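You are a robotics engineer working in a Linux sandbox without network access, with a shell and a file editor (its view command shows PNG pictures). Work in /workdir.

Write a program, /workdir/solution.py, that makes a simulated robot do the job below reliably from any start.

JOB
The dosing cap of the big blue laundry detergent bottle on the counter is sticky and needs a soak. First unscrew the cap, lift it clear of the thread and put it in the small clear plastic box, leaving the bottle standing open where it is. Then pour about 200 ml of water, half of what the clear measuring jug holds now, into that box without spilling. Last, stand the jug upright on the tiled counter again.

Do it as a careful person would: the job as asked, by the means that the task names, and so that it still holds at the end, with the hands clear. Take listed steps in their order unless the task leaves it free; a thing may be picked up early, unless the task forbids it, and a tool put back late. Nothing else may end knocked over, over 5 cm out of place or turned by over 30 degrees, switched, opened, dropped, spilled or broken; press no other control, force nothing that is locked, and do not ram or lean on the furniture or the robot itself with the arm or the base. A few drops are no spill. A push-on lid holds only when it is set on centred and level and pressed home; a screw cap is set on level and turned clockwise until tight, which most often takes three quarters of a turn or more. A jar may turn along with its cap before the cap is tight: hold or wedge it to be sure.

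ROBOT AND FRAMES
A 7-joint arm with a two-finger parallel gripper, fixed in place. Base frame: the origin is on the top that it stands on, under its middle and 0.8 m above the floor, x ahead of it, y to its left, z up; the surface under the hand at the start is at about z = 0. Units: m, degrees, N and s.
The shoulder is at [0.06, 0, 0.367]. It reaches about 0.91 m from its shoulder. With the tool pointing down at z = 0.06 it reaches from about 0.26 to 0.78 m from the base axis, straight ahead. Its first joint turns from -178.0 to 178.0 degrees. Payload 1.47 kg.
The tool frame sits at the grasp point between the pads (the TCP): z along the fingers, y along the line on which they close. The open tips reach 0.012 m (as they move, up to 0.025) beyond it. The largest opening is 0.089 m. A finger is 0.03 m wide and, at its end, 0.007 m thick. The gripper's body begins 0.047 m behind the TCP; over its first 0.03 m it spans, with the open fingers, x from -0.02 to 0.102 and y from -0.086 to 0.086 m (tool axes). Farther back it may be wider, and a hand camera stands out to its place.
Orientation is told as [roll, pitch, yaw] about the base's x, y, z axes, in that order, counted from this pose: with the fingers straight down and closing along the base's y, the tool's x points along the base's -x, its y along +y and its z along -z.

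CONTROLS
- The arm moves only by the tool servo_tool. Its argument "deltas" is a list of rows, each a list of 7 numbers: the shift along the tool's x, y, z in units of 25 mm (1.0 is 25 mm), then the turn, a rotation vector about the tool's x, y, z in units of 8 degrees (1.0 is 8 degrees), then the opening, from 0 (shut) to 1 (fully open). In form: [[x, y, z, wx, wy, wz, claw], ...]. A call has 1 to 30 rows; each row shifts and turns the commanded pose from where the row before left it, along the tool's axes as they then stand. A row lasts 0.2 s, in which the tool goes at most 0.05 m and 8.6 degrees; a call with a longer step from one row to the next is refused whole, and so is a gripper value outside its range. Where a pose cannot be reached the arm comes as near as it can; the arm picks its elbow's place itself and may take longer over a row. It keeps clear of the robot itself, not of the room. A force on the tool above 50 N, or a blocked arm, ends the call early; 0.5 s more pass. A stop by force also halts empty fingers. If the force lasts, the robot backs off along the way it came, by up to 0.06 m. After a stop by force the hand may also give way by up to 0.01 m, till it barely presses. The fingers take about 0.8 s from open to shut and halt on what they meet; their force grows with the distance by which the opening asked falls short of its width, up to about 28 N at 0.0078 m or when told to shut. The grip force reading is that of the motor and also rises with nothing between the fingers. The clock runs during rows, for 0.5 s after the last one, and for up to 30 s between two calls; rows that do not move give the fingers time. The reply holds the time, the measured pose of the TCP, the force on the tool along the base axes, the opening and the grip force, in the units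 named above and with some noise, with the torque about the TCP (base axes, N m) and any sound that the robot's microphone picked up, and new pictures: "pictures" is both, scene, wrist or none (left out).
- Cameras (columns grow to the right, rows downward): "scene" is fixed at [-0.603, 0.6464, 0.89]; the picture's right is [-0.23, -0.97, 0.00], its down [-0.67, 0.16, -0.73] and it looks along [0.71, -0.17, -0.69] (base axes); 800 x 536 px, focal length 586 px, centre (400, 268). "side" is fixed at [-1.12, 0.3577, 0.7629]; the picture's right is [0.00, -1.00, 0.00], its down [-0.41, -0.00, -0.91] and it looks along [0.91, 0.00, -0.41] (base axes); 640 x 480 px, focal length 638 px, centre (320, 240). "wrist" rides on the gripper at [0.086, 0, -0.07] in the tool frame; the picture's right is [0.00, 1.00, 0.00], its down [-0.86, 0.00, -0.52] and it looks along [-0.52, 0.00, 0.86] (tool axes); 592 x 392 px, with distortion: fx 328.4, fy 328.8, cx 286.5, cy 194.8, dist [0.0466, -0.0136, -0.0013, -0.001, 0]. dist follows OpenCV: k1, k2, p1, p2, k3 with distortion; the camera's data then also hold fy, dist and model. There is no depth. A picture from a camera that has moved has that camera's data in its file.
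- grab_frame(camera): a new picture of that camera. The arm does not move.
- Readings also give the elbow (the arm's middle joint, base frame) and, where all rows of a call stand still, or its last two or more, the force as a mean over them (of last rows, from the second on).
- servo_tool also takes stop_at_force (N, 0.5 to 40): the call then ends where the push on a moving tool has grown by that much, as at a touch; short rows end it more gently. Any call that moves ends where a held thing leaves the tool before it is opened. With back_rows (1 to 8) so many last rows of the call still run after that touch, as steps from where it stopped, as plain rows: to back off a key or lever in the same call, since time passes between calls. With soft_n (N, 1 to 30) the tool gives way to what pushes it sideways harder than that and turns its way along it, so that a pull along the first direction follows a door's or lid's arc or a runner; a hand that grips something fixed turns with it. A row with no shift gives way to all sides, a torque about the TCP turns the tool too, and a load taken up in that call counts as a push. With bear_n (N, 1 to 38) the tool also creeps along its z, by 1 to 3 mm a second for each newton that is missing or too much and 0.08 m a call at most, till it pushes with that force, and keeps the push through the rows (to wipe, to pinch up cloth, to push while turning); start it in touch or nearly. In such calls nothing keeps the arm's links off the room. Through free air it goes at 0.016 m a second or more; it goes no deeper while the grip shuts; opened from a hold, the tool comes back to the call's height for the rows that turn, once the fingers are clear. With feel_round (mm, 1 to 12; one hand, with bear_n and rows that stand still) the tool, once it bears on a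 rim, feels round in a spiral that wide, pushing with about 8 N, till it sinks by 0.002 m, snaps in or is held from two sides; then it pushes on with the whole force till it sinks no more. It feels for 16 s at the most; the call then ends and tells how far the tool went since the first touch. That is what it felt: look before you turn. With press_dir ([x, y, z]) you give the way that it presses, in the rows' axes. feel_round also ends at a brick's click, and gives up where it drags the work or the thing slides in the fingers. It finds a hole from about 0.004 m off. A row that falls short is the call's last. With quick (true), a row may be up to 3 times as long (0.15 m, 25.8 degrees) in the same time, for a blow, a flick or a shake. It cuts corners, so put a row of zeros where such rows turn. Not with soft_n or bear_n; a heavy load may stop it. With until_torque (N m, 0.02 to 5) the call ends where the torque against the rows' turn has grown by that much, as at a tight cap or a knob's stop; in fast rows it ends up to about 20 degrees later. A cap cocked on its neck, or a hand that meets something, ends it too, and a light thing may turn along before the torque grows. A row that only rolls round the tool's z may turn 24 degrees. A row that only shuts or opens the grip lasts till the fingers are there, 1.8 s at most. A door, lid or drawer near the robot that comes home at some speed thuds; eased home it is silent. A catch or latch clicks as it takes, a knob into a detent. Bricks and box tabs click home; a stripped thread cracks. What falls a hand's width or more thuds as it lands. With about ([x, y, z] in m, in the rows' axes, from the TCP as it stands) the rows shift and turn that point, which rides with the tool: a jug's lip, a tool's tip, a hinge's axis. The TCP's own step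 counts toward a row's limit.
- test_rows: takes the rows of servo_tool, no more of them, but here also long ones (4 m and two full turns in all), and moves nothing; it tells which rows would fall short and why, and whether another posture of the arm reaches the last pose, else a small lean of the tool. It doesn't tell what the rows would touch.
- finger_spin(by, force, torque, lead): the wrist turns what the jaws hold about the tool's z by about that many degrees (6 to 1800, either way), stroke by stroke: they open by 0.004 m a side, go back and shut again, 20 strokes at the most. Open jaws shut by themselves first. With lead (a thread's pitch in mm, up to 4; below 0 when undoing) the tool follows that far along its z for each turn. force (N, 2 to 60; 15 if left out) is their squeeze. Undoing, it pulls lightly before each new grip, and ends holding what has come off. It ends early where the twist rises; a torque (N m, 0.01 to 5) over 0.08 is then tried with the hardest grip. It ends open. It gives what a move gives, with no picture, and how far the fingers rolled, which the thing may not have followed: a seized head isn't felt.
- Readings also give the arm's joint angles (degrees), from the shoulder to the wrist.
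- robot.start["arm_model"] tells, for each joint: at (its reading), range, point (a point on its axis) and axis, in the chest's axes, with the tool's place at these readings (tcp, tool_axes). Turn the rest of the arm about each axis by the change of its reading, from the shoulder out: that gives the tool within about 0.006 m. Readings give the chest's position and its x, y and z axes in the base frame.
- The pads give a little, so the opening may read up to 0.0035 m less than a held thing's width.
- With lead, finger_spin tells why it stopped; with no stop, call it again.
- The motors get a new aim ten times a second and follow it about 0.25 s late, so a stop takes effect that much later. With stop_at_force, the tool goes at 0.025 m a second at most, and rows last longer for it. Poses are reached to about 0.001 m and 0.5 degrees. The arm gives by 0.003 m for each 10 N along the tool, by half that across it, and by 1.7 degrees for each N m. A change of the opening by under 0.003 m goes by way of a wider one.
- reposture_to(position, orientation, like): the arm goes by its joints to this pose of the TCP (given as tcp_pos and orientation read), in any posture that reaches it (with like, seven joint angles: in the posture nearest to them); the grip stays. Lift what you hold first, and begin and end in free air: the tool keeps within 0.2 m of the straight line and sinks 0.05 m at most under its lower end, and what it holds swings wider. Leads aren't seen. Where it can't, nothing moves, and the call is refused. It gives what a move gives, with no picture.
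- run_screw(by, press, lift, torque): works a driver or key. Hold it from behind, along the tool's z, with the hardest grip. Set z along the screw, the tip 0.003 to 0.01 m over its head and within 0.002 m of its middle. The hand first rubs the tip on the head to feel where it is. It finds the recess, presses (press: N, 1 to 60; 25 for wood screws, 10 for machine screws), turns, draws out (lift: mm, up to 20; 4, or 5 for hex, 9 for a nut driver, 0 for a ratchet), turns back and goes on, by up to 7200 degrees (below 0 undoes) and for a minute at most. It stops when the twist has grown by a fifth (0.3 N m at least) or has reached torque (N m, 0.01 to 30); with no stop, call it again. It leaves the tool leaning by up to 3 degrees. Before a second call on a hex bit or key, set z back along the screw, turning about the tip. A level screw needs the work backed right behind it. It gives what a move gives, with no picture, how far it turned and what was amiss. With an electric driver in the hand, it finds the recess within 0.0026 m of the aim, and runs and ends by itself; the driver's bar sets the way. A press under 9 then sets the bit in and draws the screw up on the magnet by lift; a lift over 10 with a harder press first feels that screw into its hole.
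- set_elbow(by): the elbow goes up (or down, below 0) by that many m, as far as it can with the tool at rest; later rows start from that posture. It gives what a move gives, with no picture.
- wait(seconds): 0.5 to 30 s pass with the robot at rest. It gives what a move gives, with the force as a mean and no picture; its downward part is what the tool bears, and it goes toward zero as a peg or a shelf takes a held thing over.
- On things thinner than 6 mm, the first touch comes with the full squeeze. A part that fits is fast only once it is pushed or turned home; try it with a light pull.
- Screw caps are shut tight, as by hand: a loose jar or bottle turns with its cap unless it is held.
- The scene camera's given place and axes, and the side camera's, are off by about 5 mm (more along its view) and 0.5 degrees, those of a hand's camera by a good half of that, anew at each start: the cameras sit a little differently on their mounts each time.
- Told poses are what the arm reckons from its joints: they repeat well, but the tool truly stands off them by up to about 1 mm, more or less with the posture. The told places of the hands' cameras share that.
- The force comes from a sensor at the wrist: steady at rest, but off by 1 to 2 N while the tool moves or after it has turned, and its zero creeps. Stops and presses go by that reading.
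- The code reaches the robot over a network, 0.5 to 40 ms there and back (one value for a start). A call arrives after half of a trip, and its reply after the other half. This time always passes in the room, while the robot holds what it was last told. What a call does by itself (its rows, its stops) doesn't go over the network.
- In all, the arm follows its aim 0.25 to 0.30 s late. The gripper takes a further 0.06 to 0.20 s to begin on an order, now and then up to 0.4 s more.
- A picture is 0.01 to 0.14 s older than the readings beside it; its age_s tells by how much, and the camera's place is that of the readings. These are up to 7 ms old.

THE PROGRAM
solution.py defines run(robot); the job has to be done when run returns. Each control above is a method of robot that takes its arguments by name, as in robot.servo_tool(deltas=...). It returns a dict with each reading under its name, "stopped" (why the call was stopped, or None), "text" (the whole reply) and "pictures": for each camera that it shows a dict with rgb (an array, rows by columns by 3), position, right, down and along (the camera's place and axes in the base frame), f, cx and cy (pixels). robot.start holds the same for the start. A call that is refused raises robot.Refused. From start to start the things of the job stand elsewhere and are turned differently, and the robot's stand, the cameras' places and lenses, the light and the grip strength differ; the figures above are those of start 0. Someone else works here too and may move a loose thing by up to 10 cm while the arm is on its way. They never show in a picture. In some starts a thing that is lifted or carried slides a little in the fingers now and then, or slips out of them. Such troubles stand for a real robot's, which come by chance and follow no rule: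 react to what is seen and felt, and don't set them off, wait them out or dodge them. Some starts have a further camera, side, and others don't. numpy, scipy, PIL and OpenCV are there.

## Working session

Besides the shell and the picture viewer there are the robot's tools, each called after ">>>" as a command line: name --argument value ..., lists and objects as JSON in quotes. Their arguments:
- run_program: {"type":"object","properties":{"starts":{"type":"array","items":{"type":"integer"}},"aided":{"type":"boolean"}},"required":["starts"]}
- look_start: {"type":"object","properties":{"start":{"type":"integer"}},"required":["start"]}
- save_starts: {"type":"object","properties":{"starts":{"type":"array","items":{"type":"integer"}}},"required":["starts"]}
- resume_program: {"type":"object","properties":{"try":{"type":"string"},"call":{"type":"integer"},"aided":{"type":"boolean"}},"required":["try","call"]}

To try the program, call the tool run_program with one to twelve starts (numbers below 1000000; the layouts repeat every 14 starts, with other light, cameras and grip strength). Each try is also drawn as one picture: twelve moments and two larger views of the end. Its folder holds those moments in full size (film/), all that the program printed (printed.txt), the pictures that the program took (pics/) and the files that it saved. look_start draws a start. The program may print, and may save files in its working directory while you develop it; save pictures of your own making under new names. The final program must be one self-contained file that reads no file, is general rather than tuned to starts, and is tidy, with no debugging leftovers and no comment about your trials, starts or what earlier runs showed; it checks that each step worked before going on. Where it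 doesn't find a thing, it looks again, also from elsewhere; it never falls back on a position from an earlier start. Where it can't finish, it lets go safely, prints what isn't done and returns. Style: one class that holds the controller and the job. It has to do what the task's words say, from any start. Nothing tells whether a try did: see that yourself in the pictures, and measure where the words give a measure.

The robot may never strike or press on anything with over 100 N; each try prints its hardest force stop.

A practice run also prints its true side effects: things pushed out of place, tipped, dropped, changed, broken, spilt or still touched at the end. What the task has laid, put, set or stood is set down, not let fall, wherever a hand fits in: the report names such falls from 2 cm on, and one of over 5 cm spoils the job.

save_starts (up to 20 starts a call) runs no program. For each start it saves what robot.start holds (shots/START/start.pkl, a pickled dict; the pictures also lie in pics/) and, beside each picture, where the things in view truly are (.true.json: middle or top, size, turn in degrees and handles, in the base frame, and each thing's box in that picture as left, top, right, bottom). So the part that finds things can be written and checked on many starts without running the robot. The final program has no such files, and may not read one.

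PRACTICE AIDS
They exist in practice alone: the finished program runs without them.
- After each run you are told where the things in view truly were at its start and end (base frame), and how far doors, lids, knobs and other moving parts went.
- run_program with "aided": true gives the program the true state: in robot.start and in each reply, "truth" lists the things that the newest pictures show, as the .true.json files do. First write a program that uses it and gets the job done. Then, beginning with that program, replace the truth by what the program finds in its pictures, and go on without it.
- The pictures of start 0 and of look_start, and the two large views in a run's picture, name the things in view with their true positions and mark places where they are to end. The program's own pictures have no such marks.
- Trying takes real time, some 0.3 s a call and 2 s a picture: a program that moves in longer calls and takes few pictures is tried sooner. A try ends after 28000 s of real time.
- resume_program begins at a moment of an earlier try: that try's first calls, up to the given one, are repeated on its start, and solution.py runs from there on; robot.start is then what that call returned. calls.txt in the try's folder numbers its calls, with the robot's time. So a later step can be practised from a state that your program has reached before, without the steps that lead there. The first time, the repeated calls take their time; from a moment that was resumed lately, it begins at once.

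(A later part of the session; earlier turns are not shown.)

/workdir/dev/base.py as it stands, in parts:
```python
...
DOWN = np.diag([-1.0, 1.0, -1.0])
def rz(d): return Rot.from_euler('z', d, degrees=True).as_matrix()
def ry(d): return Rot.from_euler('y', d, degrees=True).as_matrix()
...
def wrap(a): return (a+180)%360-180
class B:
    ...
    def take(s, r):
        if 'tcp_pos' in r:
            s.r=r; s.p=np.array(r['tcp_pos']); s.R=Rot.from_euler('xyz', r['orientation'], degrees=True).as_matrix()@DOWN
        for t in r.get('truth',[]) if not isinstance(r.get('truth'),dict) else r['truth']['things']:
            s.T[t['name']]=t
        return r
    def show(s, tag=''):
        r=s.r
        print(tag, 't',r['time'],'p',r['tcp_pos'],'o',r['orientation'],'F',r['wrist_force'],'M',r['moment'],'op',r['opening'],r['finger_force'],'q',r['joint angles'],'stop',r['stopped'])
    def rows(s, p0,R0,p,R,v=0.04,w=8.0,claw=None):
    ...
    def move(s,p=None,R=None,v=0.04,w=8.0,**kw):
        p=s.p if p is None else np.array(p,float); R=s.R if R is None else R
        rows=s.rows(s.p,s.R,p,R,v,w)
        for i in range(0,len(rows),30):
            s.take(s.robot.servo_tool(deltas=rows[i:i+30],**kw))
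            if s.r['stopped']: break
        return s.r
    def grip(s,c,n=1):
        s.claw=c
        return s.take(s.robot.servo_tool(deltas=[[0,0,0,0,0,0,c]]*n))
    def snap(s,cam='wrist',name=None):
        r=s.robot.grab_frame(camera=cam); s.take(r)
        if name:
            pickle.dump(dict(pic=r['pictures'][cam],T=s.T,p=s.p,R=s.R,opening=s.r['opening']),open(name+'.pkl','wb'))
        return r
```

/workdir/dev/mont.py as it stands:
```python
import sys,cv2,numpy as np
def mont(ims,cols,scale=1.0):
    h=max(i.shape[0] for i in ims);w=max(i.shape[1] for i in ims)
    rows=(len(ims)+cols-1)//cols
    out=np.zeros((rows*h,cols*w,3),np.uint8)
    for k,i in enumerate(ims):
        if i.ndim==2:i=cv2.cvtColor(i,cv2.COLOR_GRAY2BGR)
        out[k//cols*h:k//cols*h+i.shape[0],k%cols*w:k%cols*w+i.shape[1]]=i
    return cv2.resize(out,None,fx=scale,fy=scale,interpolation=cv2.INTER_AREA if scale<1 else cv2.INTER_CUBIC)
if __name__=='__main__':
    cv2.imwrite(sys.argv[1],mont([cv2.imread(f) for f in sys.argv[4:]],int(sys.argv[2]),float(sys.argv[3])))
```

View /workdir/pics/m1.png

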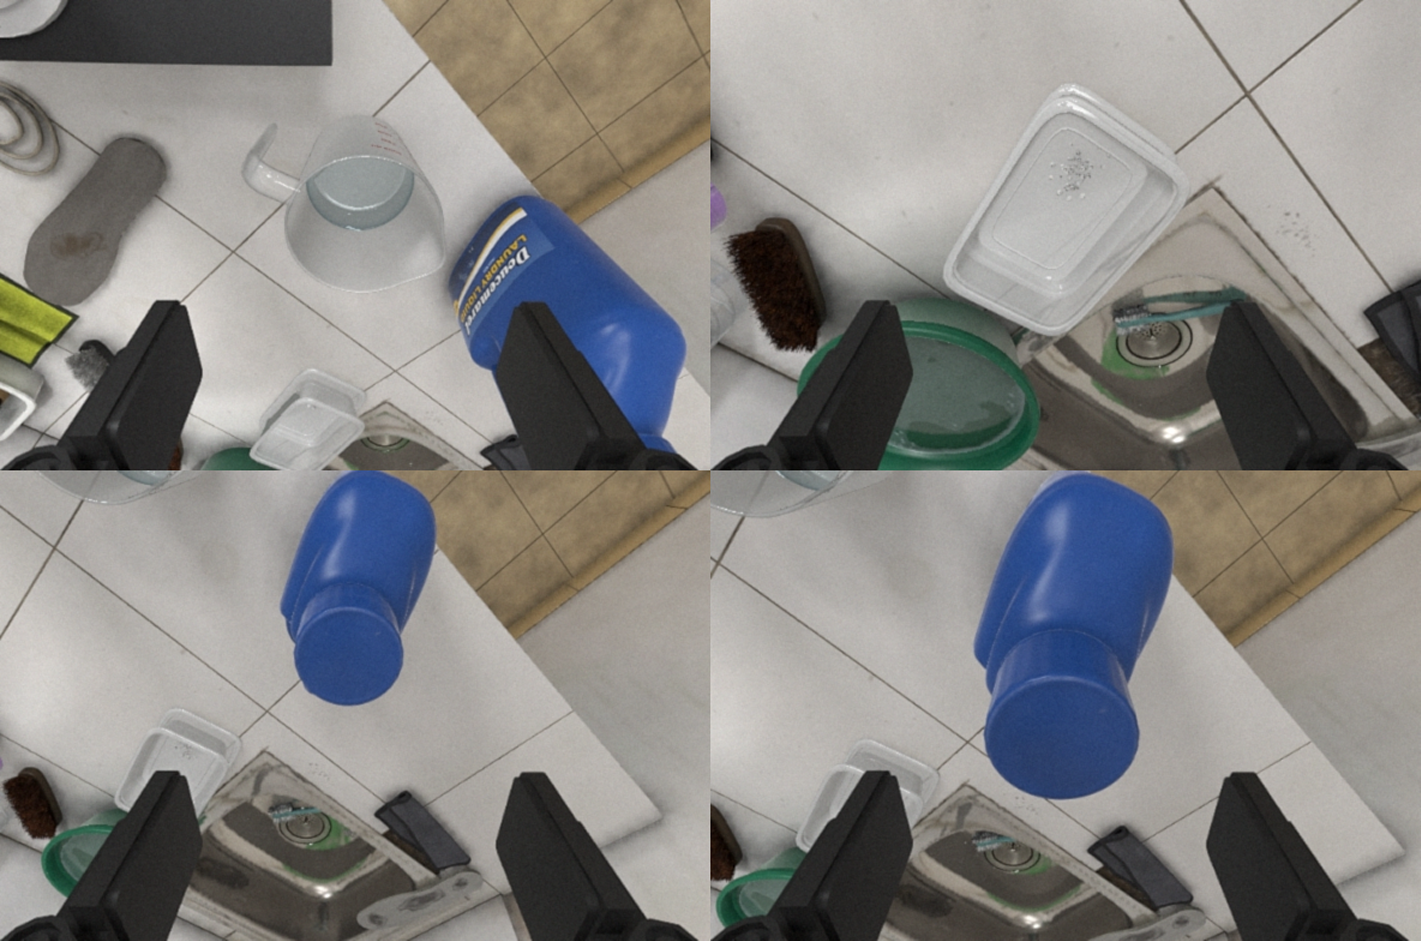

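>>> resume_program --try "002_start4" --call 13 --aided true

```text
start 4: the program ran to its end; ended at 28 s after 18 calls; force stops 0; side effects: laundry detergent/cap is still touched; picture: runs/003_start4/film.png
truly, at the start (base frame, m): laundry detergent middle [0.363, 0.414, 0.142], turned -22.0 degrees; lid middle [0.363, 0.414, 0.267], turned -22.0 degrees; clear plastic box middle [0.66, 0.169, 0.03], turned -123.0 degrees; measuring jug middle [0.24, 0.227, 0.073], turned -117.0 degrees; tiled counter top [0.382, -0.028, 0.0], turned -135.0 degrees; bottle cap middle [0.658, -0.126, 0.229], turned 175.0 degrees; bottle cap middle [0.749, -0.159, 0.319], turned -170.0 degrees
truly, at the end (base frame, m): laundry detergent middle [0.369, 0.418, 0.142], turned -9.0 degrees; lid middle [0.369, 0.418, 0.267], turned 6.0 degrees; clear plastic box middle [0.66, 0.169, 0.03], turned -123.0 degrees; measuring jug middle [0.24, 0.227, 0.073], turned -117.0 degrees; tiled counter top [0.382, -0.028, 0.0], turned -135.0 degrees
truly, parts that move: right insole heel turns from -75 (shut) to 75 (open) degrees: 0 at the start, 0 to 0 on the way, 0 at the end; spray head turns from -25 (shut) to 30 (open) degrees: 0 at the start, 0 to 0 on the way, 0 at the end; tap gooseneck turns from -20 (shut) to 15 (open) degrees: 0 at the start, 0 to 0 on the way, 0 at the end; right insole toe turns from -75 (shut) to 75 (open) degrees: -0 at the start, -0 to -0 on the way, -0 at the end
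.02] op 0.0572 27.7 q [74.7, 12.6, -22.3, 111.1, 5.5, 57.5, -130.3] stop None
   lid [0.364, 0.417, 0.267] -22.0 bot [0.364, 0.416, 0.142] -22.0 1
 t 21.2 p [0.3658, 0.4158, 0.2756] o [0.1, -0.2, 3.5] F [-3.4, -6.6, 24.7] M [-0.47, 0.18, -0.21] op 0.0572 27.3 q [74.2, 12.4, -21.9, 111.4, 5.3, 57.0, -133.6] stop None
   lid [0.366, 0.416, 0.267] -19.0 bot [0.366, 0.415, 0.142] -19.0 0
 t 22.2 p [0.3678, 0.4153, 0.2754] o [0.3, -0.4, 7.6] F [-1.5, -6.0, 23.0] M [-0.26, 0.02, -0.32] op 0.0572 27.8 q [73.5, 12.2, -21.4, 111.7, 5.2, 56.5, -137.9] stop None
   lid [0.368, 0.415, 0.267] -15.0 bot [0.368, 0.415, 0.142] -15.0 0
 t 23.2 p [0.3689, 0.4162, 0.2753] o [0.3, -0.6, 10.9] F [-0.2, -3.9, 23.7] M [-0.31, -0.06, -0.49] op 0.0572 27.6 q [73.0, 12.4, -20.8, 111.5, 5.1, 56.3, -141.1] stop None
   lid [0.369, 0.416, 0.266] -12.0 bot [0.369, 0.416, 0.142] -12.0 0
 t 24.2 p [0.3688, 0.4176, 0.2747] o [0.5, -1.1, 14.9] F [1.0, -1.2, 22.1] M [-0.24, -0.21, -0.46] op 0.0568 27.0 q [72.6, 12.2, -20.2, 111.9, 4.7, 55.5, -144.7] stop None
   lid [0.369, 0.418, 0.266] -9.0 bot [0.369, 0.418, 0.142] -9.0 0
 t 25.2 p [0.3687, 0.4176, 0.2747] o [0.4, -1.0, 18.8] F [-0.4, -2.2, 24.5] M [-0.29, -0.18, -0.67] op 0.0568 27.3 q [72.0, 12.3, -19.6, 111.8, 4.7, 55.7, -148.5] stop None
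   lid [0.369, 0.418, 0.267] -6.0 bot [0.369, 0.418, 0.142] -9.0 0
 t 26.2 p [0.3687, 0.4176, 0.2747] o [0.4, -1.0, 22.5] F [-1.1, -2.7, 25.7] M [-0.29, -0.16, -0.62] op 0.0568 26.9 q [71.4, 12.2, -19.0, 111.7, 4.6, 55.7, -152.2] stop None
   lid [0.369, 0.418, 0.267] -2.0 bot [0.369, 0.418, 0.142] -9.0 0
 t 27.3 p [0.3687, 0.4176, 0.2747] o [0.5, -0.9, 26.8] F [0.0, -2.5, 24.2] M [-0.17, -0.2, -0.49] op 0.0568 27.2 q [70.7, 12.2, -18.3, 111.7, 4.6, 55.8, -156.6] stop None
   lid [0.369, 0.418, 0.267] 2.0 bot [0.369, 0.418, 0.142] -9.0 0
 t 28.3 p [0.3687, 0.4176, 0.2747] o [0.5, -0.9, 31.0] F [-1.2, -3.2, 26.1] M [-0.22, -0.24, -0.44] op 0.0568 26.2 q [70.1, 12.2, -17.7, 111.7, 4.5, 55.8, -160.8] stop None
   lid [0.369, 0.418, 0.267] 6.0 bot [0.369, 0.418, 0.142] -9.0 0
time: 28.3
tcp_pos: [0.3687, 0.4176, 0.2747]
orientation: [0.5, -0.9, 31.0]
wrist_force: [-1.2, -3.2, 26.1]
moment: [-0.22, -0.24, -0.44]
opening: 0.0568
finger_force: 26.2
joint angles: [70.1, 12.2, -17.7, 111.7, 4.5, 55.8, -160.8]
elbow: [0.113, 0.099, 0.643]
joints allow a turn about the tool's z of: [360.0, -10.0]
chest position: [0.0, -0.0001, 0.367]
chest axes: [[1.0, 0.0, 0.0003], [0.0, 1.0, 0.0004], [-0.0003, -0.0004, 1.0]]
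```

```bash
cd /workdir && python3 - <<'EOF'
import re
s=open('dev/base.py').read()
s=s.replace("""print(tag, 't',r['time'],'p',r['tcp_pos'],'o',r['orientation'],'F',r['wrist_force'],'M',r['moment'],'op',r['opening'],r['finger_force'],'q',r['joint angles'],'stop',r['stopped'])""","""print(tag, r['time'],*r['tcp_pos'],'o',*r['orientation'],'F',*r['wrist_force'],'M',*r['moment'],'op',r['opening'],r['finger_force'],*(['q']+[round(x) for x in r['joint angles']] if q else []),r['stopped'] or '')""").replace("def show(s, tag=''):","def show(s, tag='',q=False):")
open('dev/base.py','w').write(s)
EOF
cat > dev/e2.py <<'EOF'
def run(robot):
    b=B(robot); b.claw=0
    def tr():
        b.snap('wrist'); l=b.T['lid'];d=b.T['laundry detergent'];print('   lid',l['centre'],l['yaw'],'bot',d['centre'],d['yaw'],d['tilt'])
    b.show()
    b.take(robot.servo_tool(deltas=[[0,0,0,0,0,0,0]]*10,bear_n=20,soft_n=1)); b.show(); tr()
    for i in range(4):
        b.take(robot.servo_tool(deltas=[[0,0,0,0,0,-0.125,0]]*2,bear_n=20,soft_n=1)); b.show(); 
    tr()
    b.take(robot.servo_tool(deltas=[[0,0,0,0,0,-0.5,0]]*8,bear_n=20,soft_n=1)); b.show(); tr()
    b.grip(0.9); b.show()
    r=b.take(robot.finger_spin(by=-1000,force=28,lead=-3)); b.show(); print(r['text'][-400:]); tr()
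EOF
cat dev/base.py dev/e2.py > solution.py
```

```text
(no output)
```

>>> resume_program --try "002_start4" --call 13 --aided true

```text
start 4: the program ran to its end; ended at 61 s after 12 calls; force stops 0; side effects: laundry detergent/cap is still touched; picture: runs/004_start4/film.png
truly, at the start (base frame, m): laundry detergent middle [0.363, 0.414, 0.142], turned -22.0 degrees; lid middle [0.363, 0.414, 0.267], turned -22.0 degrees; clear plastic box middle [0.66, 0.169, 0.03], turned -123.0 degrees; measuring jug middle [0.24, 0.227, 0.073], turned -117.0 degrees; tiled counter top [0.382, -0.028, 0.0], turned -135.0 degrees; bottle cap middle [0.658, -0.126, 0.229], turned 175.0 degrees; bottle cap middle [0.749, -0.159, 0.319], turned -170.0 degrees
truly, at the end (base frame, m): laundry detergent middle [0.363, 0.414, 0.142], turned -21.0 degrees; lid middle [0.362, 0.414, 0.274], turned 6.0 degrees; clear plastic box middle [0.66, 0.169, 0.03], turned -123.0 degrees; measuring jug middle [0.24, 0.227, 0.073], turned -117.0 degrees; tiled counter top [0.382, -0.028, 0.0], turned -135.0 degrees
 17.6 0.3634 0.4145 0.2753 o 0.0 -0.1 0.2 F -0.4 0.0 0.0 M -0.02 -0.04 0.0 op 0.0572 27.9 
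 20.1 0.3633 0.4146 0.2753 o 0.0 -0.2 0.3 F -0.2 -1.1 19.6 M -0.01 0.06 0.06 op 0.0572 28.1 
   lid [0.363, 0.414, 0.266] -22.0 bot [0.363, 0.414, 0.142] -22.0 0
 21.2 0.3633 0.4146 0.2754 o 0.0 -0.2 0.7 F -2.3 -0.6 20.2 M 0.08 0.04 -0.64 op 0.0572 28.1 
 22.1 0.3633 0.4145 0.2754 o 0.1 -0.2 3.0 F 0.3 0.5 20.7 M -0.14 -0.08 -0.68 op 0.0572 27.5 
 23.1 0.3633 0.4145 0.2754 o 0.0 -0.2 4.7 F -0.4 -0.1 20.3 M 0.18 -0.08 -0.65 op 0.0572 28.0 
 24.1 0.3632 0.4145 0.2754 o 0.0 -0.2 7.0 F -2.0 -1.3 21.9 M -0.19 -0.1 -0.63 op 0.0572 28.4 
   lid [0.363, 0.414, 0.267] -16.0 bot [0.363, 0.414, 0.142] -22.0 0
 26.3 0.3628 0.4143 0.2758 o -0.2 -0.5 39.7 F -0.3 1.4 19.4 M 0.02 -0.11 -0.09 op 0.0572 27.3 
   lid [0.363, 0.414, 0.267] 17.0 bot [0.363, 0.414, 0.142] -21.0 0
 27.9 0.3629 0.4142 0.2758 o -0.3 -0.4 39.7 F -2.5 -0.1 0.8 M 0.02 -0.35 -0.01 op 0.08 0.2 
 60.8 0.3625 0.4148 0.2834 o -0.9 0.2 30.2 F -1.9 0.7 0.4 M 0.0 -0.35 0.01 op 0.0568 27.3 it has come off its thread and is still held
rientation: [-0.9, 0.2, 30.2]
wrist_force: [-1.9, 0.7, 0.4]
moment: [0.0, -0.35, 0.01]
opening: 0.0568
finger_force: 27.3
joint angles: [48.1, 11.0, 6.5, 110.6, -2.3, 58.9, -154.6]
elbow: [0.127, 0.0842, 0.6449]
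chest position: [0.0001, 0.0, 0.367]
chest axes: [[1.0, 0.0, 0.0], [0.0, 1.0, 0.0], [0.0, 0.0, 1.0]]
fingers rolled: -350.0
strokes: 3
stopped: it has come off its thread and is still held
   lid [0.362, 0.414, 0.274] 6.0 bot [0.363, 0.414, 0.142] -21.0 0
```

```bash
cd /workdir && cat > dev/e3.py <<'EOF'
def run(robot):
    b=B(robot)
    jug=np.array(b.T['measuring jug']['centre'])
    b.move([0.55,-0.02,0.48],DOWN); b.show(q=True)
    b.grip(1,3); b.show(); b.grip(1,3); b.show()
    b.move([0.59,-0.02,0.30],ry(-45)@DOWN); b.show(q=True)
    b.grip(1,3); b.show()
    b.move([0.59,-0.02,0.13],ry(-45)@DOWN); b.show(q=True)
    b.grip(1,3); b.show()
    b.snap(name='j1')
    b.move([0.62,-0.05,0.12],ry(-50)@DOWN); b.show(q=True)
    b.grip(1,3); b.show()
    b.snap(name='j2')
    b.move([0.59,-0.02,0.25],ry(-45)@DOWN); b.show(q=True)
    b.move([0.72,0.0,0.22],ry(15)@DOWN); b.show(q=True)
    b.grip(1,3); b.show()
    b.snap(name='j3')
    b.move([0.692,-0.06,0.19],rz(85)@ry(-10)@DOWN); b.show(q=True)
    b.grip(1,3); b.show()
    b.snap(name='j4')
    b.move([0.692,-0.12,0.13],rz(85)@ry(-40)@DOWN); b.show(q=True)
    b.grip(1,3); b.show()
    b.snap(name='j5'); b.snap('scene','s5'); b.snap('side','d5')
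EOF
cat dev/base.py dev/e3.py > solution.py
```

```text
(no output)
```

>>> run_program --starts '[8]' --aided true

```text
start 8: the program ran to its end; ended at 26 s after 23 calls; force stops 0; side effects: none; picture: runs/005_start8/film.png
truly, at the start (base frame, m): laundry detergent middle [0.315, 0.147, 0.142], turned 125.0 degrees; lid middle [0.315, 0.147, 0.267], turned 124.0 degrees; clear plastic box middle [0.313, 0.347, 0.03], turned 12.0 degrees; measuring jug middle [0.692, 0.031, 0.073], turned -95.0 degrees; tiled counter top [0.65, 0.29, 0.0], turned 0.0 degrees; bottle cap middle [0.524, 0.554, 0.229], turned -50.0 degrees; bottle cap middle [0.483, 0.642, 0.319], turned -35.0 degrees
truly, at the end (base frame, m): laundry detergent middle [0.315, 0.147, 0.142], turned 125.0 degrees; lid middle [0.315, 0.147, 0.267], turned 124.0 degrees; clear plastic box middle [0.313, 0.347, 0.03], turned 12.0 degrees; measuring jug middle [0.692, 0.031, 0.073], turned -95.0 degrees; tiled counter top [0.65, 0.29, 0.0], turned 0.0 degrees; right insole heel middle [0.719, 0.181, 0.003], turned to 0.0 degrees (shut -75.0, open 75.0); shoelace middle [0.841, 0.233, 0.002]; right insole middle [0.714, 0.287, 0.005], turned 92.0 degrees; shoelace middle [0.985, 0.232, 0.002]
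truly, parts that move: right insole heel turns from -75 (shut) to 75 (open) degrees: 0 at the start, 0 to 0 on the way, 0 at the end; right insole toe turns from -75 (shut) to 75 (open) degrees: -0 at the start, -0 to -0 on the way, -0 at the end
 4.2 0.5508 -0.0206 0.4793 o 0.2 0.0 0.0 F 0.1 -0.2 0.3 M 0.03 0.01 0.0 op 0.0888 0.1 q -67 46 106 84 -46 106 -150 
 5.4 0.5506 -0.0201 0.4792 o 0.0 0.0 0.0 F 0.0 -0.2 0.2 M 0.02 -0.01 0.0 op 0.0888 0.0 
 6.6 0.5506 -0.0202 0.4792 o 0.0 0.0 0.0 F 0.0 -0.1 0.1 M 0.01 0.0 0.0 op 0.0888 0.1 
 8.3 0.5898 -0.0199 0.3004 o 0.2 -44.9 0.0 F 0.0 0.5 -0.1 M -0.06 -0.01 -0.05 op 0.0888 0.1 q -94 65 98 138 -107 48 -118 
 9.5 0.59 -0.0201 0.3 o 0.2 -44.9 0.0 F 0.5 0.6 0.2 M -0.08 0.07 -0.08 op 0.0888 0.0 
 11.2 0.5902 -0.0201 0.1298 o 0.2 -44.9 0.0 F 0.3 0.4 0.5 M -0.06 0.07 -0.06 op 0.0888 0.1 q -85 76 73 135 -140 46 -104 
 12.4 0.5903 -0.0202 0.1303 o 0.2 -44.9 0.0 F 0.3 0.7 0.7 M -0.08 0.1 -0.08 op 0.0888 0.0 
 13.4 0.62 -0.0504 0.1197 o -0.4 -50.0 0.0 F 0.3 0.8 0.5 M -0.08 0.07 -0.11 op 0.0888 0.0 q -85 81 70 129 -148 42 -104 
 14.6 0.6198 -0.0502 0.1198 o -0.4 -50.0 0.0 F 0.2 0.7 0.5 M -0.08 0.06 -0.1 op 0.0888 0.0 
 16.0 0.5893 -0.0194 0.25 o 0.0 -45.0 -0.2 F 0.6 0.6 1.0 M -0.06 0.15 -0.08 op 0.0888 0.0 q -92 66 90 139 -117 46 -112 
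 19.0 0.7157 -0.0017 0.2222 o 0.1 12.4 0.2 F 0.0 -0.4 0.0 M 0.05 0.01 -0.01 op 0.0888 0.1 q -16 74 70 32 -62 105 -166 
 21.0 0.7162 -0.0008 0.2226 o 0.1 12.4 0.2 F 0.0 -0.3 0.0 M 0.04 0.0 -0.01 op 0.0888 0.1 
 22.2 0.7106 -0.0131 0.2153 o 3.1 8.0 18.3 F 0.1 -0.3 -0.5 M 0.05 0.02 0.0 op 0.0888 0.0 q -30 80 91 52 -79 105 -175 
 23.4 0.7107 -0.0133 0.2154 o 3.1 8.1 18.2 F 0.0 -0.4 0.0 M 0.07 0.0 -0.01 op 0.0888 0.0 
 24.2 0.7098 -0.0152 0.2137 o 3.4 7.3 19.5 F -0.5 -0.1 0.0 M 0.01 -0.07 -0.01 op 0.0888 0.1 q -31 87 104 54 -92 110 -176 
 25.4 0.7098 -0.0156 0.2136 o 3.4 7.3 19.5 F -0.4 -0.6 -0.2 M 0.08 -0.04 -0.01 op 0.0888 0.0
```

```bash
cd /workdir && ls runs/005_start8/pics/*wrist.png && python3 dev/mont.py pics/m1.png 2 1.4 $(ls runs/005_start8/pics/*wrist.png | sed -n 2,5p)
```

```text
runs/005_start8/pics/000_wrist.png
runs/005_start8/pics/010_wrist.png
runs/005_start8/pics/013_wrist.png
runs/005_start8/pics/018_wrist.png
runs/005_start8/pics/021_wrist.png
runs/005_start8/pics/025_wrist.png
```

View /workdir/pics/m1.png

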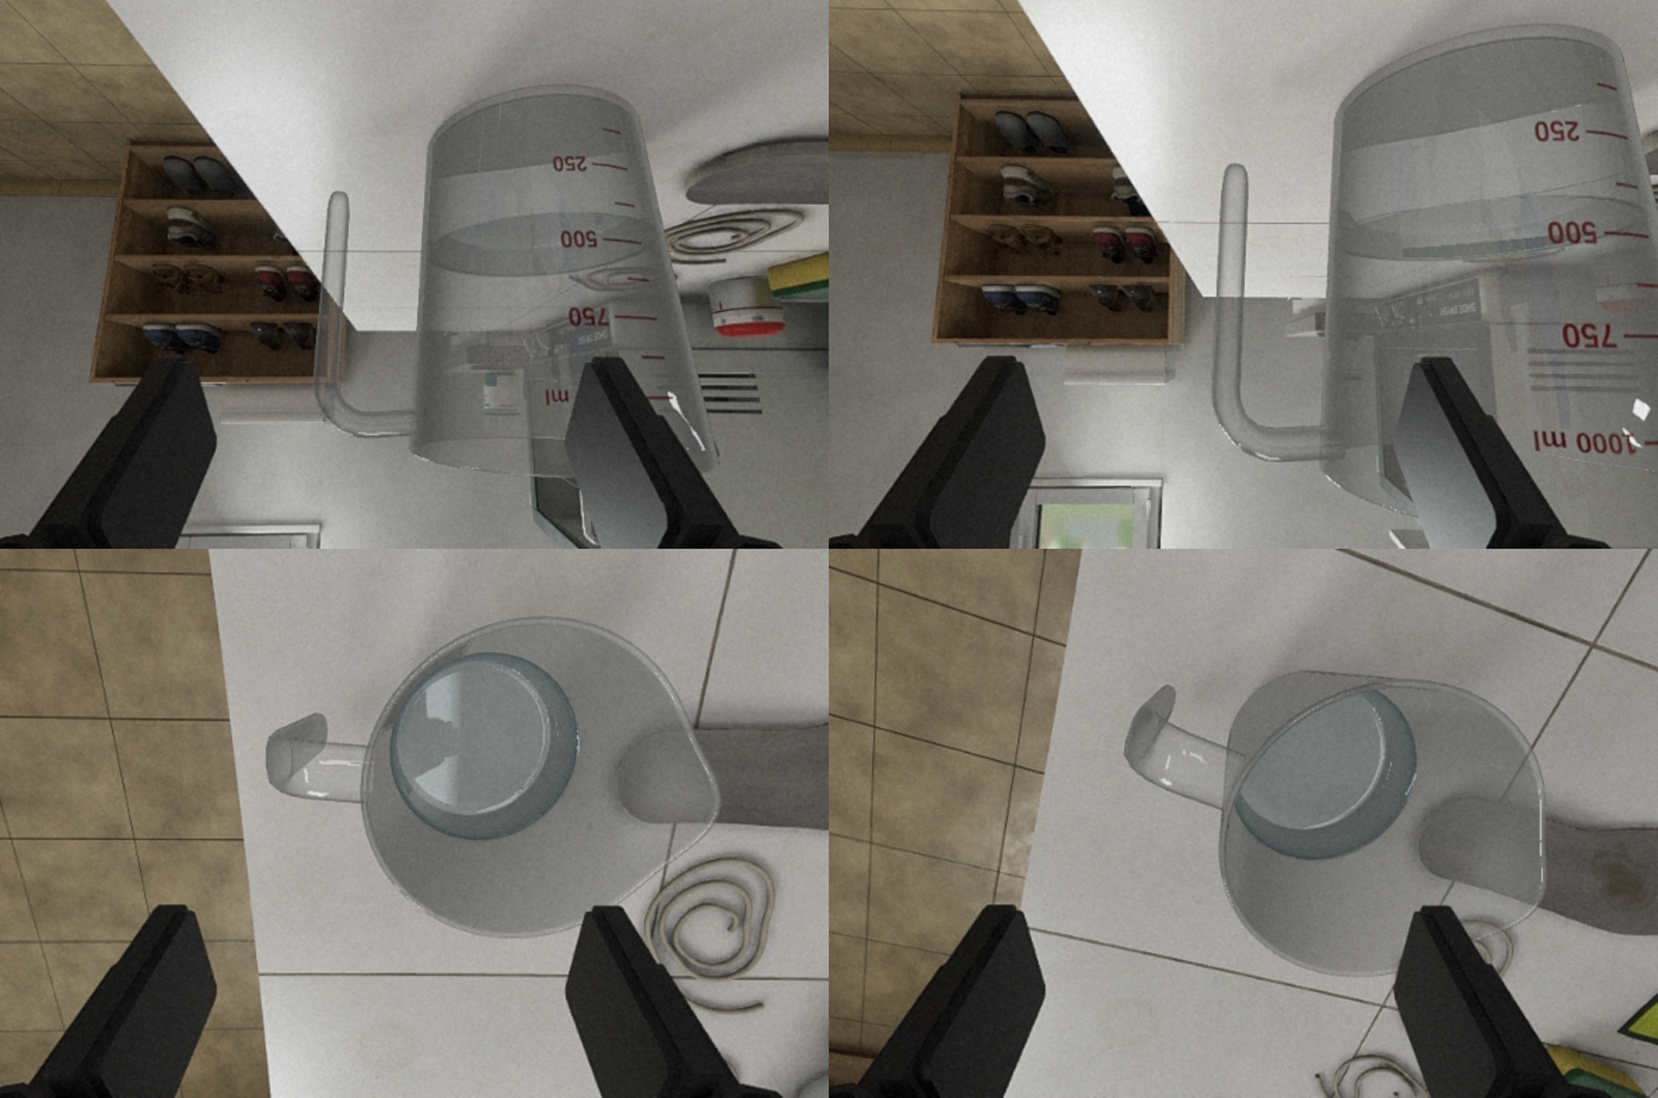

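```bash
cd /workdir && cat > dev/vis.py <<'EOF'
import numpy as np, cv2, pickle, json
from mont import mont
def project(pic,P):
    d=np.asarray(P,float)-pic['position']
    z=d@pic['along']; x=d@pic['right']/z; y=d@pic['down']/z
    if 'dist' in pic:
        k1,k2,p1,p2,k3=pic['dist']; r2=x*x+y*y; g=1+k1*r2+k2*r2*r2+k3*r2**3
        x,y=x*g+2*p1*x*y+p2*(r2+2*x*x), y*g+p1*(r2+2*y*y)+2*p2*x*y
    return np.stack([pic['f']*x+pic['cx'],pic.get('fy',pic['f'])*y+pic['cy']],-1)
def rect(pic,o,u,v,ur,vr,res=0.0003,grid=0.01,off=0.0):
    us=np.arange(ur[0],ur[1],res); vs=np.arange(vr[1],vr[0],-res)
    P=np.array(o)+us[None,:,None]*np.array(u)+vs[:,None,None]*np.array(v)
    m=(project(pic,P)-off).astype(np.float32)
    im=cv2.remap(pic['rgb'][:,:,::-1].copy(),m[...,0],m[...,1],cv2.INTER_CUBIC)
    if grid:
        for a in np.arange(np.ceil(ur[0]/grid),ur[1]/grid):
            for b in np.arange(np.ceil(vr[0]/grid),vr[1]/grid):
                cv2.circle(im,(int(round((a*grid-ur[0])/res)),int(round((vr[1]-b*grid)/res))),2 if a%5==0 and b%5==0 else 1,(0,0,255) if a and b else (0,255,0),-1)
    return im
def load(f): return pickle.load(open(f,'rb'))
def loadpic(png):
    d=json.load(open(png[:-4]+'.json')); d={k:(np.array(v) if isinstance(v,list) else v) for k,v in d.items()}; d['rgb']=cv2.imread(png)[:,:,::-1].copy(); return d
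EOF
cd dev && python3 - <<'EOF'
from vis import *
D='../runs/005_start8/'
c=[0.692,0.031,0]; a=np.radians(-95); u=[np.cos(a),np.sin(a),0]; w=[-np.sin(a),np.cos(a),0]
ims=[rect(load(D+n+'.pkl')['pic'],c,u,[0,0,1],(-0.1,0.11),(-0.01,0.16)) for n in ('j1','j2')]
ims+=[rect(load(D+n+'.pkl')['pic'],[0.692,0.031,0.145],u,w,(-0.1,0.11),(-0.085,0.085)) for n in ('j3','j4')]
cv2.imwrite('../pics/m1.png',mont(ims,2))
EOF
```

```text
(no output)
```

View /workdir/pics/m1.png

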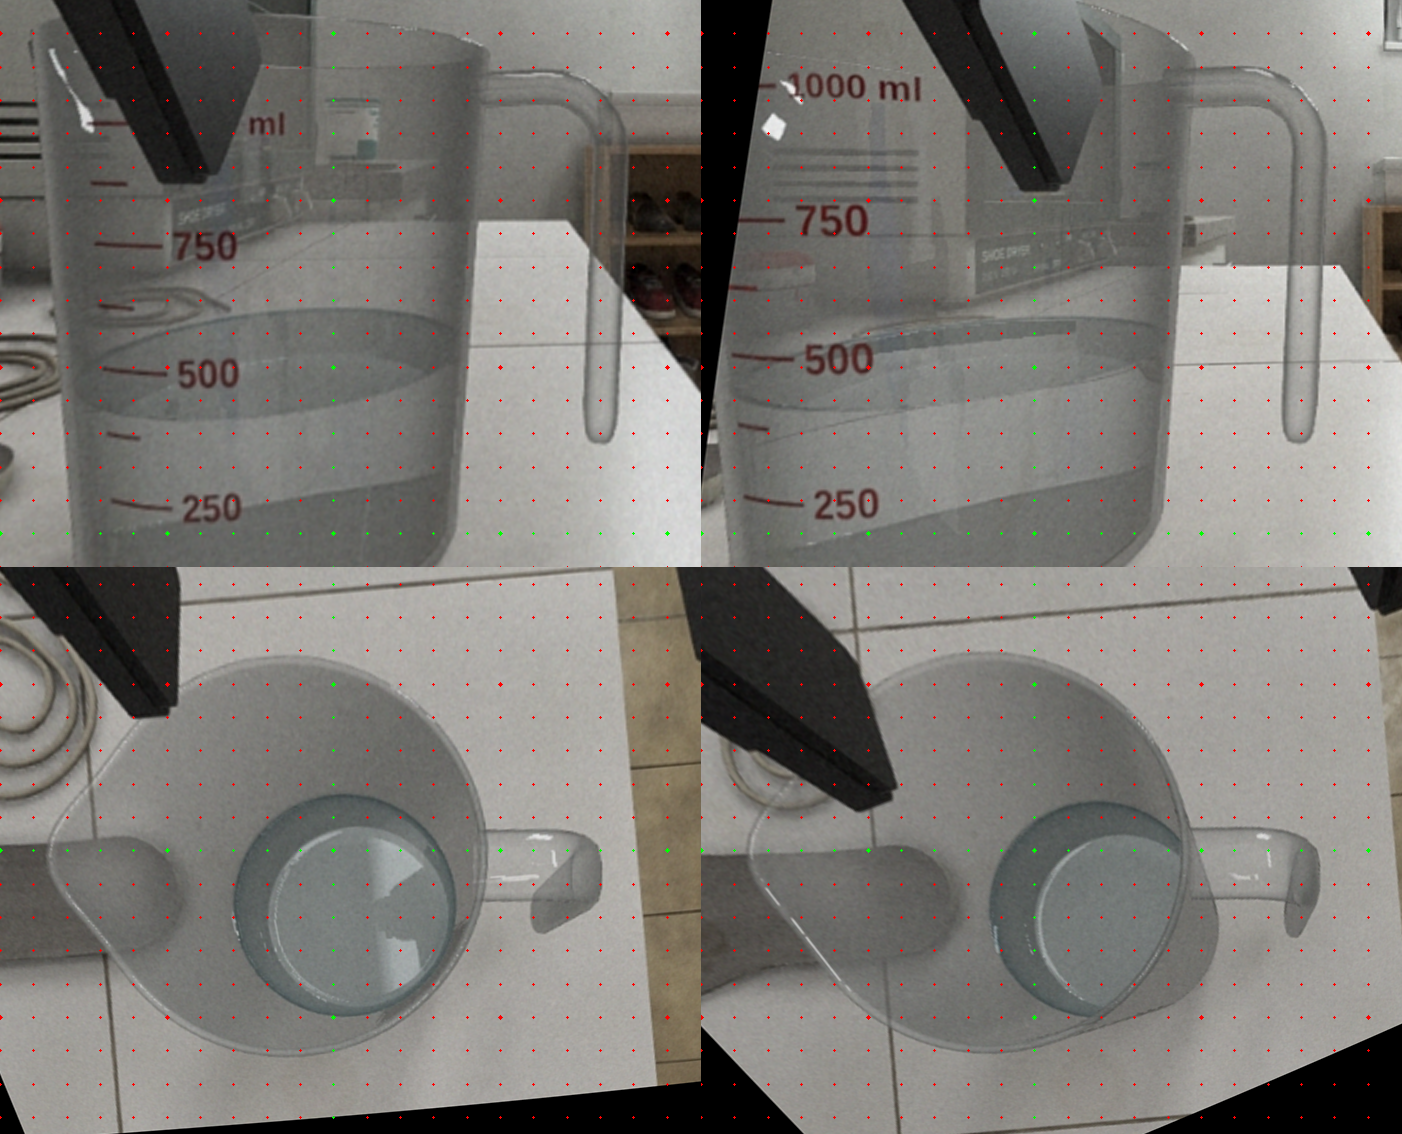

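```bash
cd /workdir && cat >> dev/base.py <<'EOF'
class Kin:
    def __init__(s,start):
        m=start['arm_model']; C=np.array(start['chest position'])
        s.at=np.array(m['at']); s.rng=np.array(m['range']); s.pt=np.array(m['point'])+C; a=np.array(m['axis']); s.ax=a/np.linalg.norm(a,axis=1)[:,None]
        s.tcp=np.array(m['tcp'])+C; s.R0=np.array(m['tool_axes']).T
        s.K=np.array([np.cross(np.eye(3),a) for a in s.ax]); s.K2=s.K@s.K
    def fk(s,q):
        th=np.radians(np.asarray(q)-s.at); R=np.eye(3); t=np.zeros(3); P=[];A=[]
        for i in range(7):
            P.append(R@s.pt[i]+t); A.append(R@s.ax[i])
            R=R@(np.eye(3)+np.sin(th[i])*s.K[i]+(1-np.cos(th[i]))*s.K2[i]); t=P[-1]-R@s.pt[i]
        return R@s.tcp+t,R@s.R0,np.array(P),np.array(A)
    def ik(s,p,R,q,it=60):
        q=np.array(q,float)
        for _ in range(it):
            pp,RR,P,A=s.fk(q); e=np.r_[p-pp,0.3*Rot.from_matrix(R@RR.T).as_rotvec()]
            if np.linalg.norm(e)<1e-4: break
            J=np.vstack([np.cross(A,pp-P).T,0.3*A.T]); d=J.T@np.linalg.solve(J@J.T+1e-4*np.eye(6),e)
            d*=min(1,0.3/np.abs(d).max()); q=np.clip(q+np.degrees(d),s.rng[:,0],s.rng[:,1])
        return q,np.linalg.norm(e)
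    def natural(s,p,R):
        az=np.degrees(np.arctan2(p[1],p[0]-0.06)); y=np.degrees(np.arctan2(-R[0,1],R[1,1]))
        return s.ik(p,R,[az,0,0,100,0,80,wrap(az+180-y)])
def euler(R): return [float(x) for x in Rot.from_matrix(R@DOWN).as_euler('xyz',degrees=True)]
def repost(b,p,R):
    k=Kin(b.robot.start) if 'arm_model' in b.robot.start else None
    q,e=k.natural(np.array(p),R)
    b.take(b.robot.reposture_to(position=[float(x) for x in p],orientation=euler(R),like=[float(x) for x in q])); print('wanted',q.round(),e); b.show(q=True)
EOF
cat > dev/e4.py <<'EOF'
def run(robot):
    b=B(robot)
    j=b.T['measuring jug']; h=j['yaw']; u=rz(h)[:,0]; ax=np.array([*j['centre'][:2],0])-0.0135*u
    box=np.array(b.T['clear plastic box']['centre'])
    pitch=30
    R=rz(h)@ry(pitch)@DOWN   # tool x toward the jug
    g=ax+0.086*u+[0,0,0.122]
    repost(b,g-0.08*R[:,2]+[0,0,0.25],R)
    b.grip(0.6)
    b.move(g-0.08*R[:,2],R); b.show(q=True); b.snap(name='pre')
    b.move(g,R,v=0.015); b.show(); b.snap(name='at')
    b.take(robot.wait(seconds=1)); b.show('empty')
    b.grip(0); b.show(); b.snap(name='shut')
    def tr(n=None):
        b.snap(name=n); j=b.T['measuring jug']; print('    jug',{k:v for k,v in j.items() if k not in('name','size','box')})
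    tr()
    b.move(g+[0,0,0.03],R,v=0.005); b.show(); tr('up')
    for i in range(2):
        b.take(robot.wait(seconds=10)); b.show(); tr()
    b.move(g+[0,0,0.08],R,v=0.01); b.show(); tr('up2'); b.snap('scene')
EOF
cat dev/base.py dev/e4.py > solution.py
cat > dev/vol.py <<'EOF'
import numpy as np
def vol(t,rb=0.0478,rt=0.0578,zb=0.003,lip=0.071):
    z=np.linspace(zb,0.145,400); r=rb+(rt-rb)*z/0.145
    t=np.radians(t); x0=lip-(0.145-z)/np.tan(t)
    c=np.clip(x0/r,-1,1); A=r*r*(np.arccos(c)-c*np.sqrt(1-c*c))
    return np.trapezoid(A,z)*1e6
if __name__=='__main__':
    for t in range(50,78,2): print(t,round(vol(t)),round(vol(t,lip=0.0578)))
EOF
python3 dev/vol.py
```

```text
50 472 610
52 424 568
54 375 524
56 329 477
58 284 431
60 242 387
62 202 343
64 166 301
66 132 261
68 102 223
70 74 187
72 51 154
74 31 122
76 16 93
```

>>> run_program --starts '[9]' --aided true

```text
start 9: the program ran to its end; ended at 36 s after 19 calls; force stops 0; side effects: jug is still touched; picture: runs/006_start9/film.png
truly, at the start (base frame, m): laundry detergent middle [0.379, 0.057, 0.142], turned 95.0 degrees; lid middle [0.379, 0.057, 0.267], turned 95.0 degrees; clear plastic box middle [0.313, 0.347, 0.03], turned 12.0 degrees; measuring jug middle [0.538, 0.245, 0.073], turned -72.0 degrees; tiled counter top [0.65, 0.29, 0.0], turned 0.0 degrees; spray head middle [0.017, 0.469, 0.305], turned to 0.0 degrees (shut -25.0, open 30.0); tap gooseneck middle [0.006, 0.566, 0.404], turned to 0.0 degrees (shut -20.0, open 15.0); bottle cap middle [0.483, 0.642, 0.319], turned -35.0 degrees; tap spout middle [-0.005, 0.66, 0.303], turned to 0.0 degrees (shut -70.0, open 70.0); bottle cap middle [0.524, 0.554, 0.229], turned -50.0 degrees; tap lever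 middle [0.027, 0.66, 0.212], turned to 0.0 degrees (shut 0.0, open 90.0)
truly, at the end (base frame, m): laundry detergent middle [0.379, 0.057, 0.142], turned 95.0 degrees; lid middle [0.379, 0.057, 0.267], turned 95.0 degrees; clear plastic box middle [0.313, 0.347, 0.03], turned 12.0 degrees; measuring jug middle [0.541, 0.235, 0.135], turned -72.0 degrees; tiled counter top [0.65, 0.29, 0.0], turned 0.0 degrees; right insole heel middle [0.719, 0.181, 0.003], turned to 0.0 degrees (shut -75.0, open 75.0); right insole middle [0.714, 0.287, 0.005], turned 92.0 degrees; right insole toe middle [0.707, 0.384, 0.002], turned to -0.0 degrees (shut -75.0, open 75.0); shoelace middle [0.841, 0.233, 0.002]; soft white brush middle [0.578, 0.482, 0.018], turned -32.0 degrees; clear lid middle [0.309, 0.346, 0.003], turned 12.0 degrees; bottle cap middle [0.524, 0.554, 0.229], turned -50.0 degrees; shoe soap bottle middle [0.524, 0.554, 0.117], turned -50.0 degrees; yellow-green cloth middle [0.758, 0.486, 0.007], its own corners [[0.66, 0.419, 0.001], [0.85, 0.408, 0.001], [0.853, 0.553, 0.001], [0.661, 0.557, 0.005]], 70% lying open; horsehair brush middle [0.427, 0.564, 0.019], turned -47.0 degrees
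truly, parts that move: spray head turns from -25 (shut) to 30 (open) degrees: 0 at the start, 0 to 0 on the way, 0 at the end; tap gooseneck turns from -20 (shut) to 15 (open) degrees: 0 at the start, 0 to 0 on the way, 0 at the end; tap spout turns from -70 (shut) to 70 (open) degrees: 0 at the start, 0 to 0 on the way, 0 at the end; tap lever turns from 0 (shut) to 90 (open) degrees: 0 at the start, 0 to 0 on the way, 0 at the end; right insole heel turns from -75 (shut) to 75 (open) degrees: 0 at the start, 0 to 0 on the way, 0 at the end; right insole toe turns from -75 (shut) to 75 (open) degrees: -0 at the start, -0 to -0 on the way, -0 at the end
wanted [   7.   15.   -6.   83.   30.   92. -109.] 8.653357693425804e-05
 2.6 0.5722 0.139 0.4413 o 0.2 30.1 -71.8 F 0.7 0.2 0.3 M -0.03 0.1 0.05 op 0.0888 0.1 q 7 15 -6 83 30 92 -109 
 6.6 0.5721 0.1371 0.191 o -0.1 29.8 -72.2 F 0.6 0.6 0.4 M -0.08 0.07 0.04 op 0.0528 0.1 q 7 27 -3 107 36 60 -125 
 8.4 0.5602 0.1761 0.1228 o -0.1 29.9 -72.2 F 0.5 0.3 0.4 M -0.04 0.08 0.04 op 0.0528 0.1 
empty 9.9 0.5602 0.1762 0.1227 o -0.1 29.9 -72.2 F 0.4 0.3 0.4 M -0.05 0.05 0.03 op 0.0528 0.2 
 11.3 0.5602 0.1761 0.1226 o 0.0 29.9 -72.1 F 0.3 -0.1 0.3 M 0.02 0.03 0.03 op 0.0216 28.1 
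    jug {'centre': [0.538, 0.245, 0.073], 'yaw': -72.0, 'tilt': 0, 'foot_top_z': [0.0, 0.145], 'handles': [[0.563, 0.169, 0.08]]}
 13.1 0.5599 0.1755 0.1519 o -0.1 29.7 -72.0 F 0.0 0.5 -5.5 M -0.4 -0.05 0.05 op 0.0216 27.8 
    jug {'centre': [0.54, 0.238, 0.089], 'yaw': -72.0, 'tilt': 9, 'foot_top_z': [0.003, 0.175], 'handles': [[0.564, 0.163, 0.109]]}
 23.7 0.5612 0.1759 0.1516 o 0.0 30.3 -72.0 F 0.4 0.2 -5.4 M -0.39 -0.07 0.03 op 0.0216 28.1 
    jug {'centre': [0.542, 0.235, 0.085], 'yaw': -72.0, 'tilt': 12, 'foot_top_z': [-0.005, 0.174], 'handles': [[0.566, 0.162, 0.109]]}
 34.2 0.5612 0.1759 0.1517 o 0.0 30.3 -72.0 F 0.5 0.6 -5.1 M -0.43 -0.05 0.04 op 0.0216 27.4 
    jug {'centre': [0.542, 0.235, 0.085], 'yaw': -72.0, 'tilt': 13, 'foot_top_z': [-0.005, 0.174], 'handles': [[0.566, 0.162, 0.109]]}
 36.0 0.56 0.1759 0.2021 o -0.2 30.1 -72.1 F 0.4 0.5 -5.5 M -0.39 -0.05 0.03 op 0.0216 27.9 
    jug {'centre': [0.541, 0.235, 0.135], 'yaw': -72.0, 'tilt': 13, 'foot_top_z': [0.044, 0.225], 'handles': [[0.564, 0.162, 0.16]]}
```

```bash
cd /workdir && python3 dev/mont.py pics/m1.png 2 1.1 $(ls runs/006_start9/pics/*wrist.png | sed -n '2p;3p;4p;$p')
cat > dev/e5.py <<'EOF'
def run(robot):
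    b=B(robot)
    j=b.T['measuring jug']; h=j['yaw']; u=rz(h)[:,0]; ax=np.array([*j['centre'][:2],0])-0.0135*u
    a=h+90
    R=rz(a)@ry(4)@rz(-90)@DOWN   
    g=ax+0.0574*rz(a)[:,0]+[0,0,0.125]
    repost(b,g-0.08*R[:,2]+[0,0,0.25],R)
    b.grip(0.4)
    b.move(g-0.08*R[:,2],R); b.show(q=True); b.snap(name='pre')
    b.move(g,R,v=0.015); b.show(); b.snap(name='at')
    b.take(robot.wait(seconds=1)); b.show('empty')
    b.grip(0); b.show(); b.snap(name='shut')
    def tr(n=None):
        b.snap(name=n); j=b.T['measuring jug']; print('    jug',{k:v for k,v in j.items() if k not in('name','size','box')})
    tr()
    b.move(g+[0,0,0.03],R,v=0.005); b.show(); tr('up')
    b.take(robot.wait(seconds=10)); b.show(); tr()
    b.move(g+[0,0,0.08],R,v=0.01); b.show(); tr('up2'); b.snap('scene','sc')
EOF
cat dev/base.py dev/e5.py > solution.py
```

```text
(no output)
```

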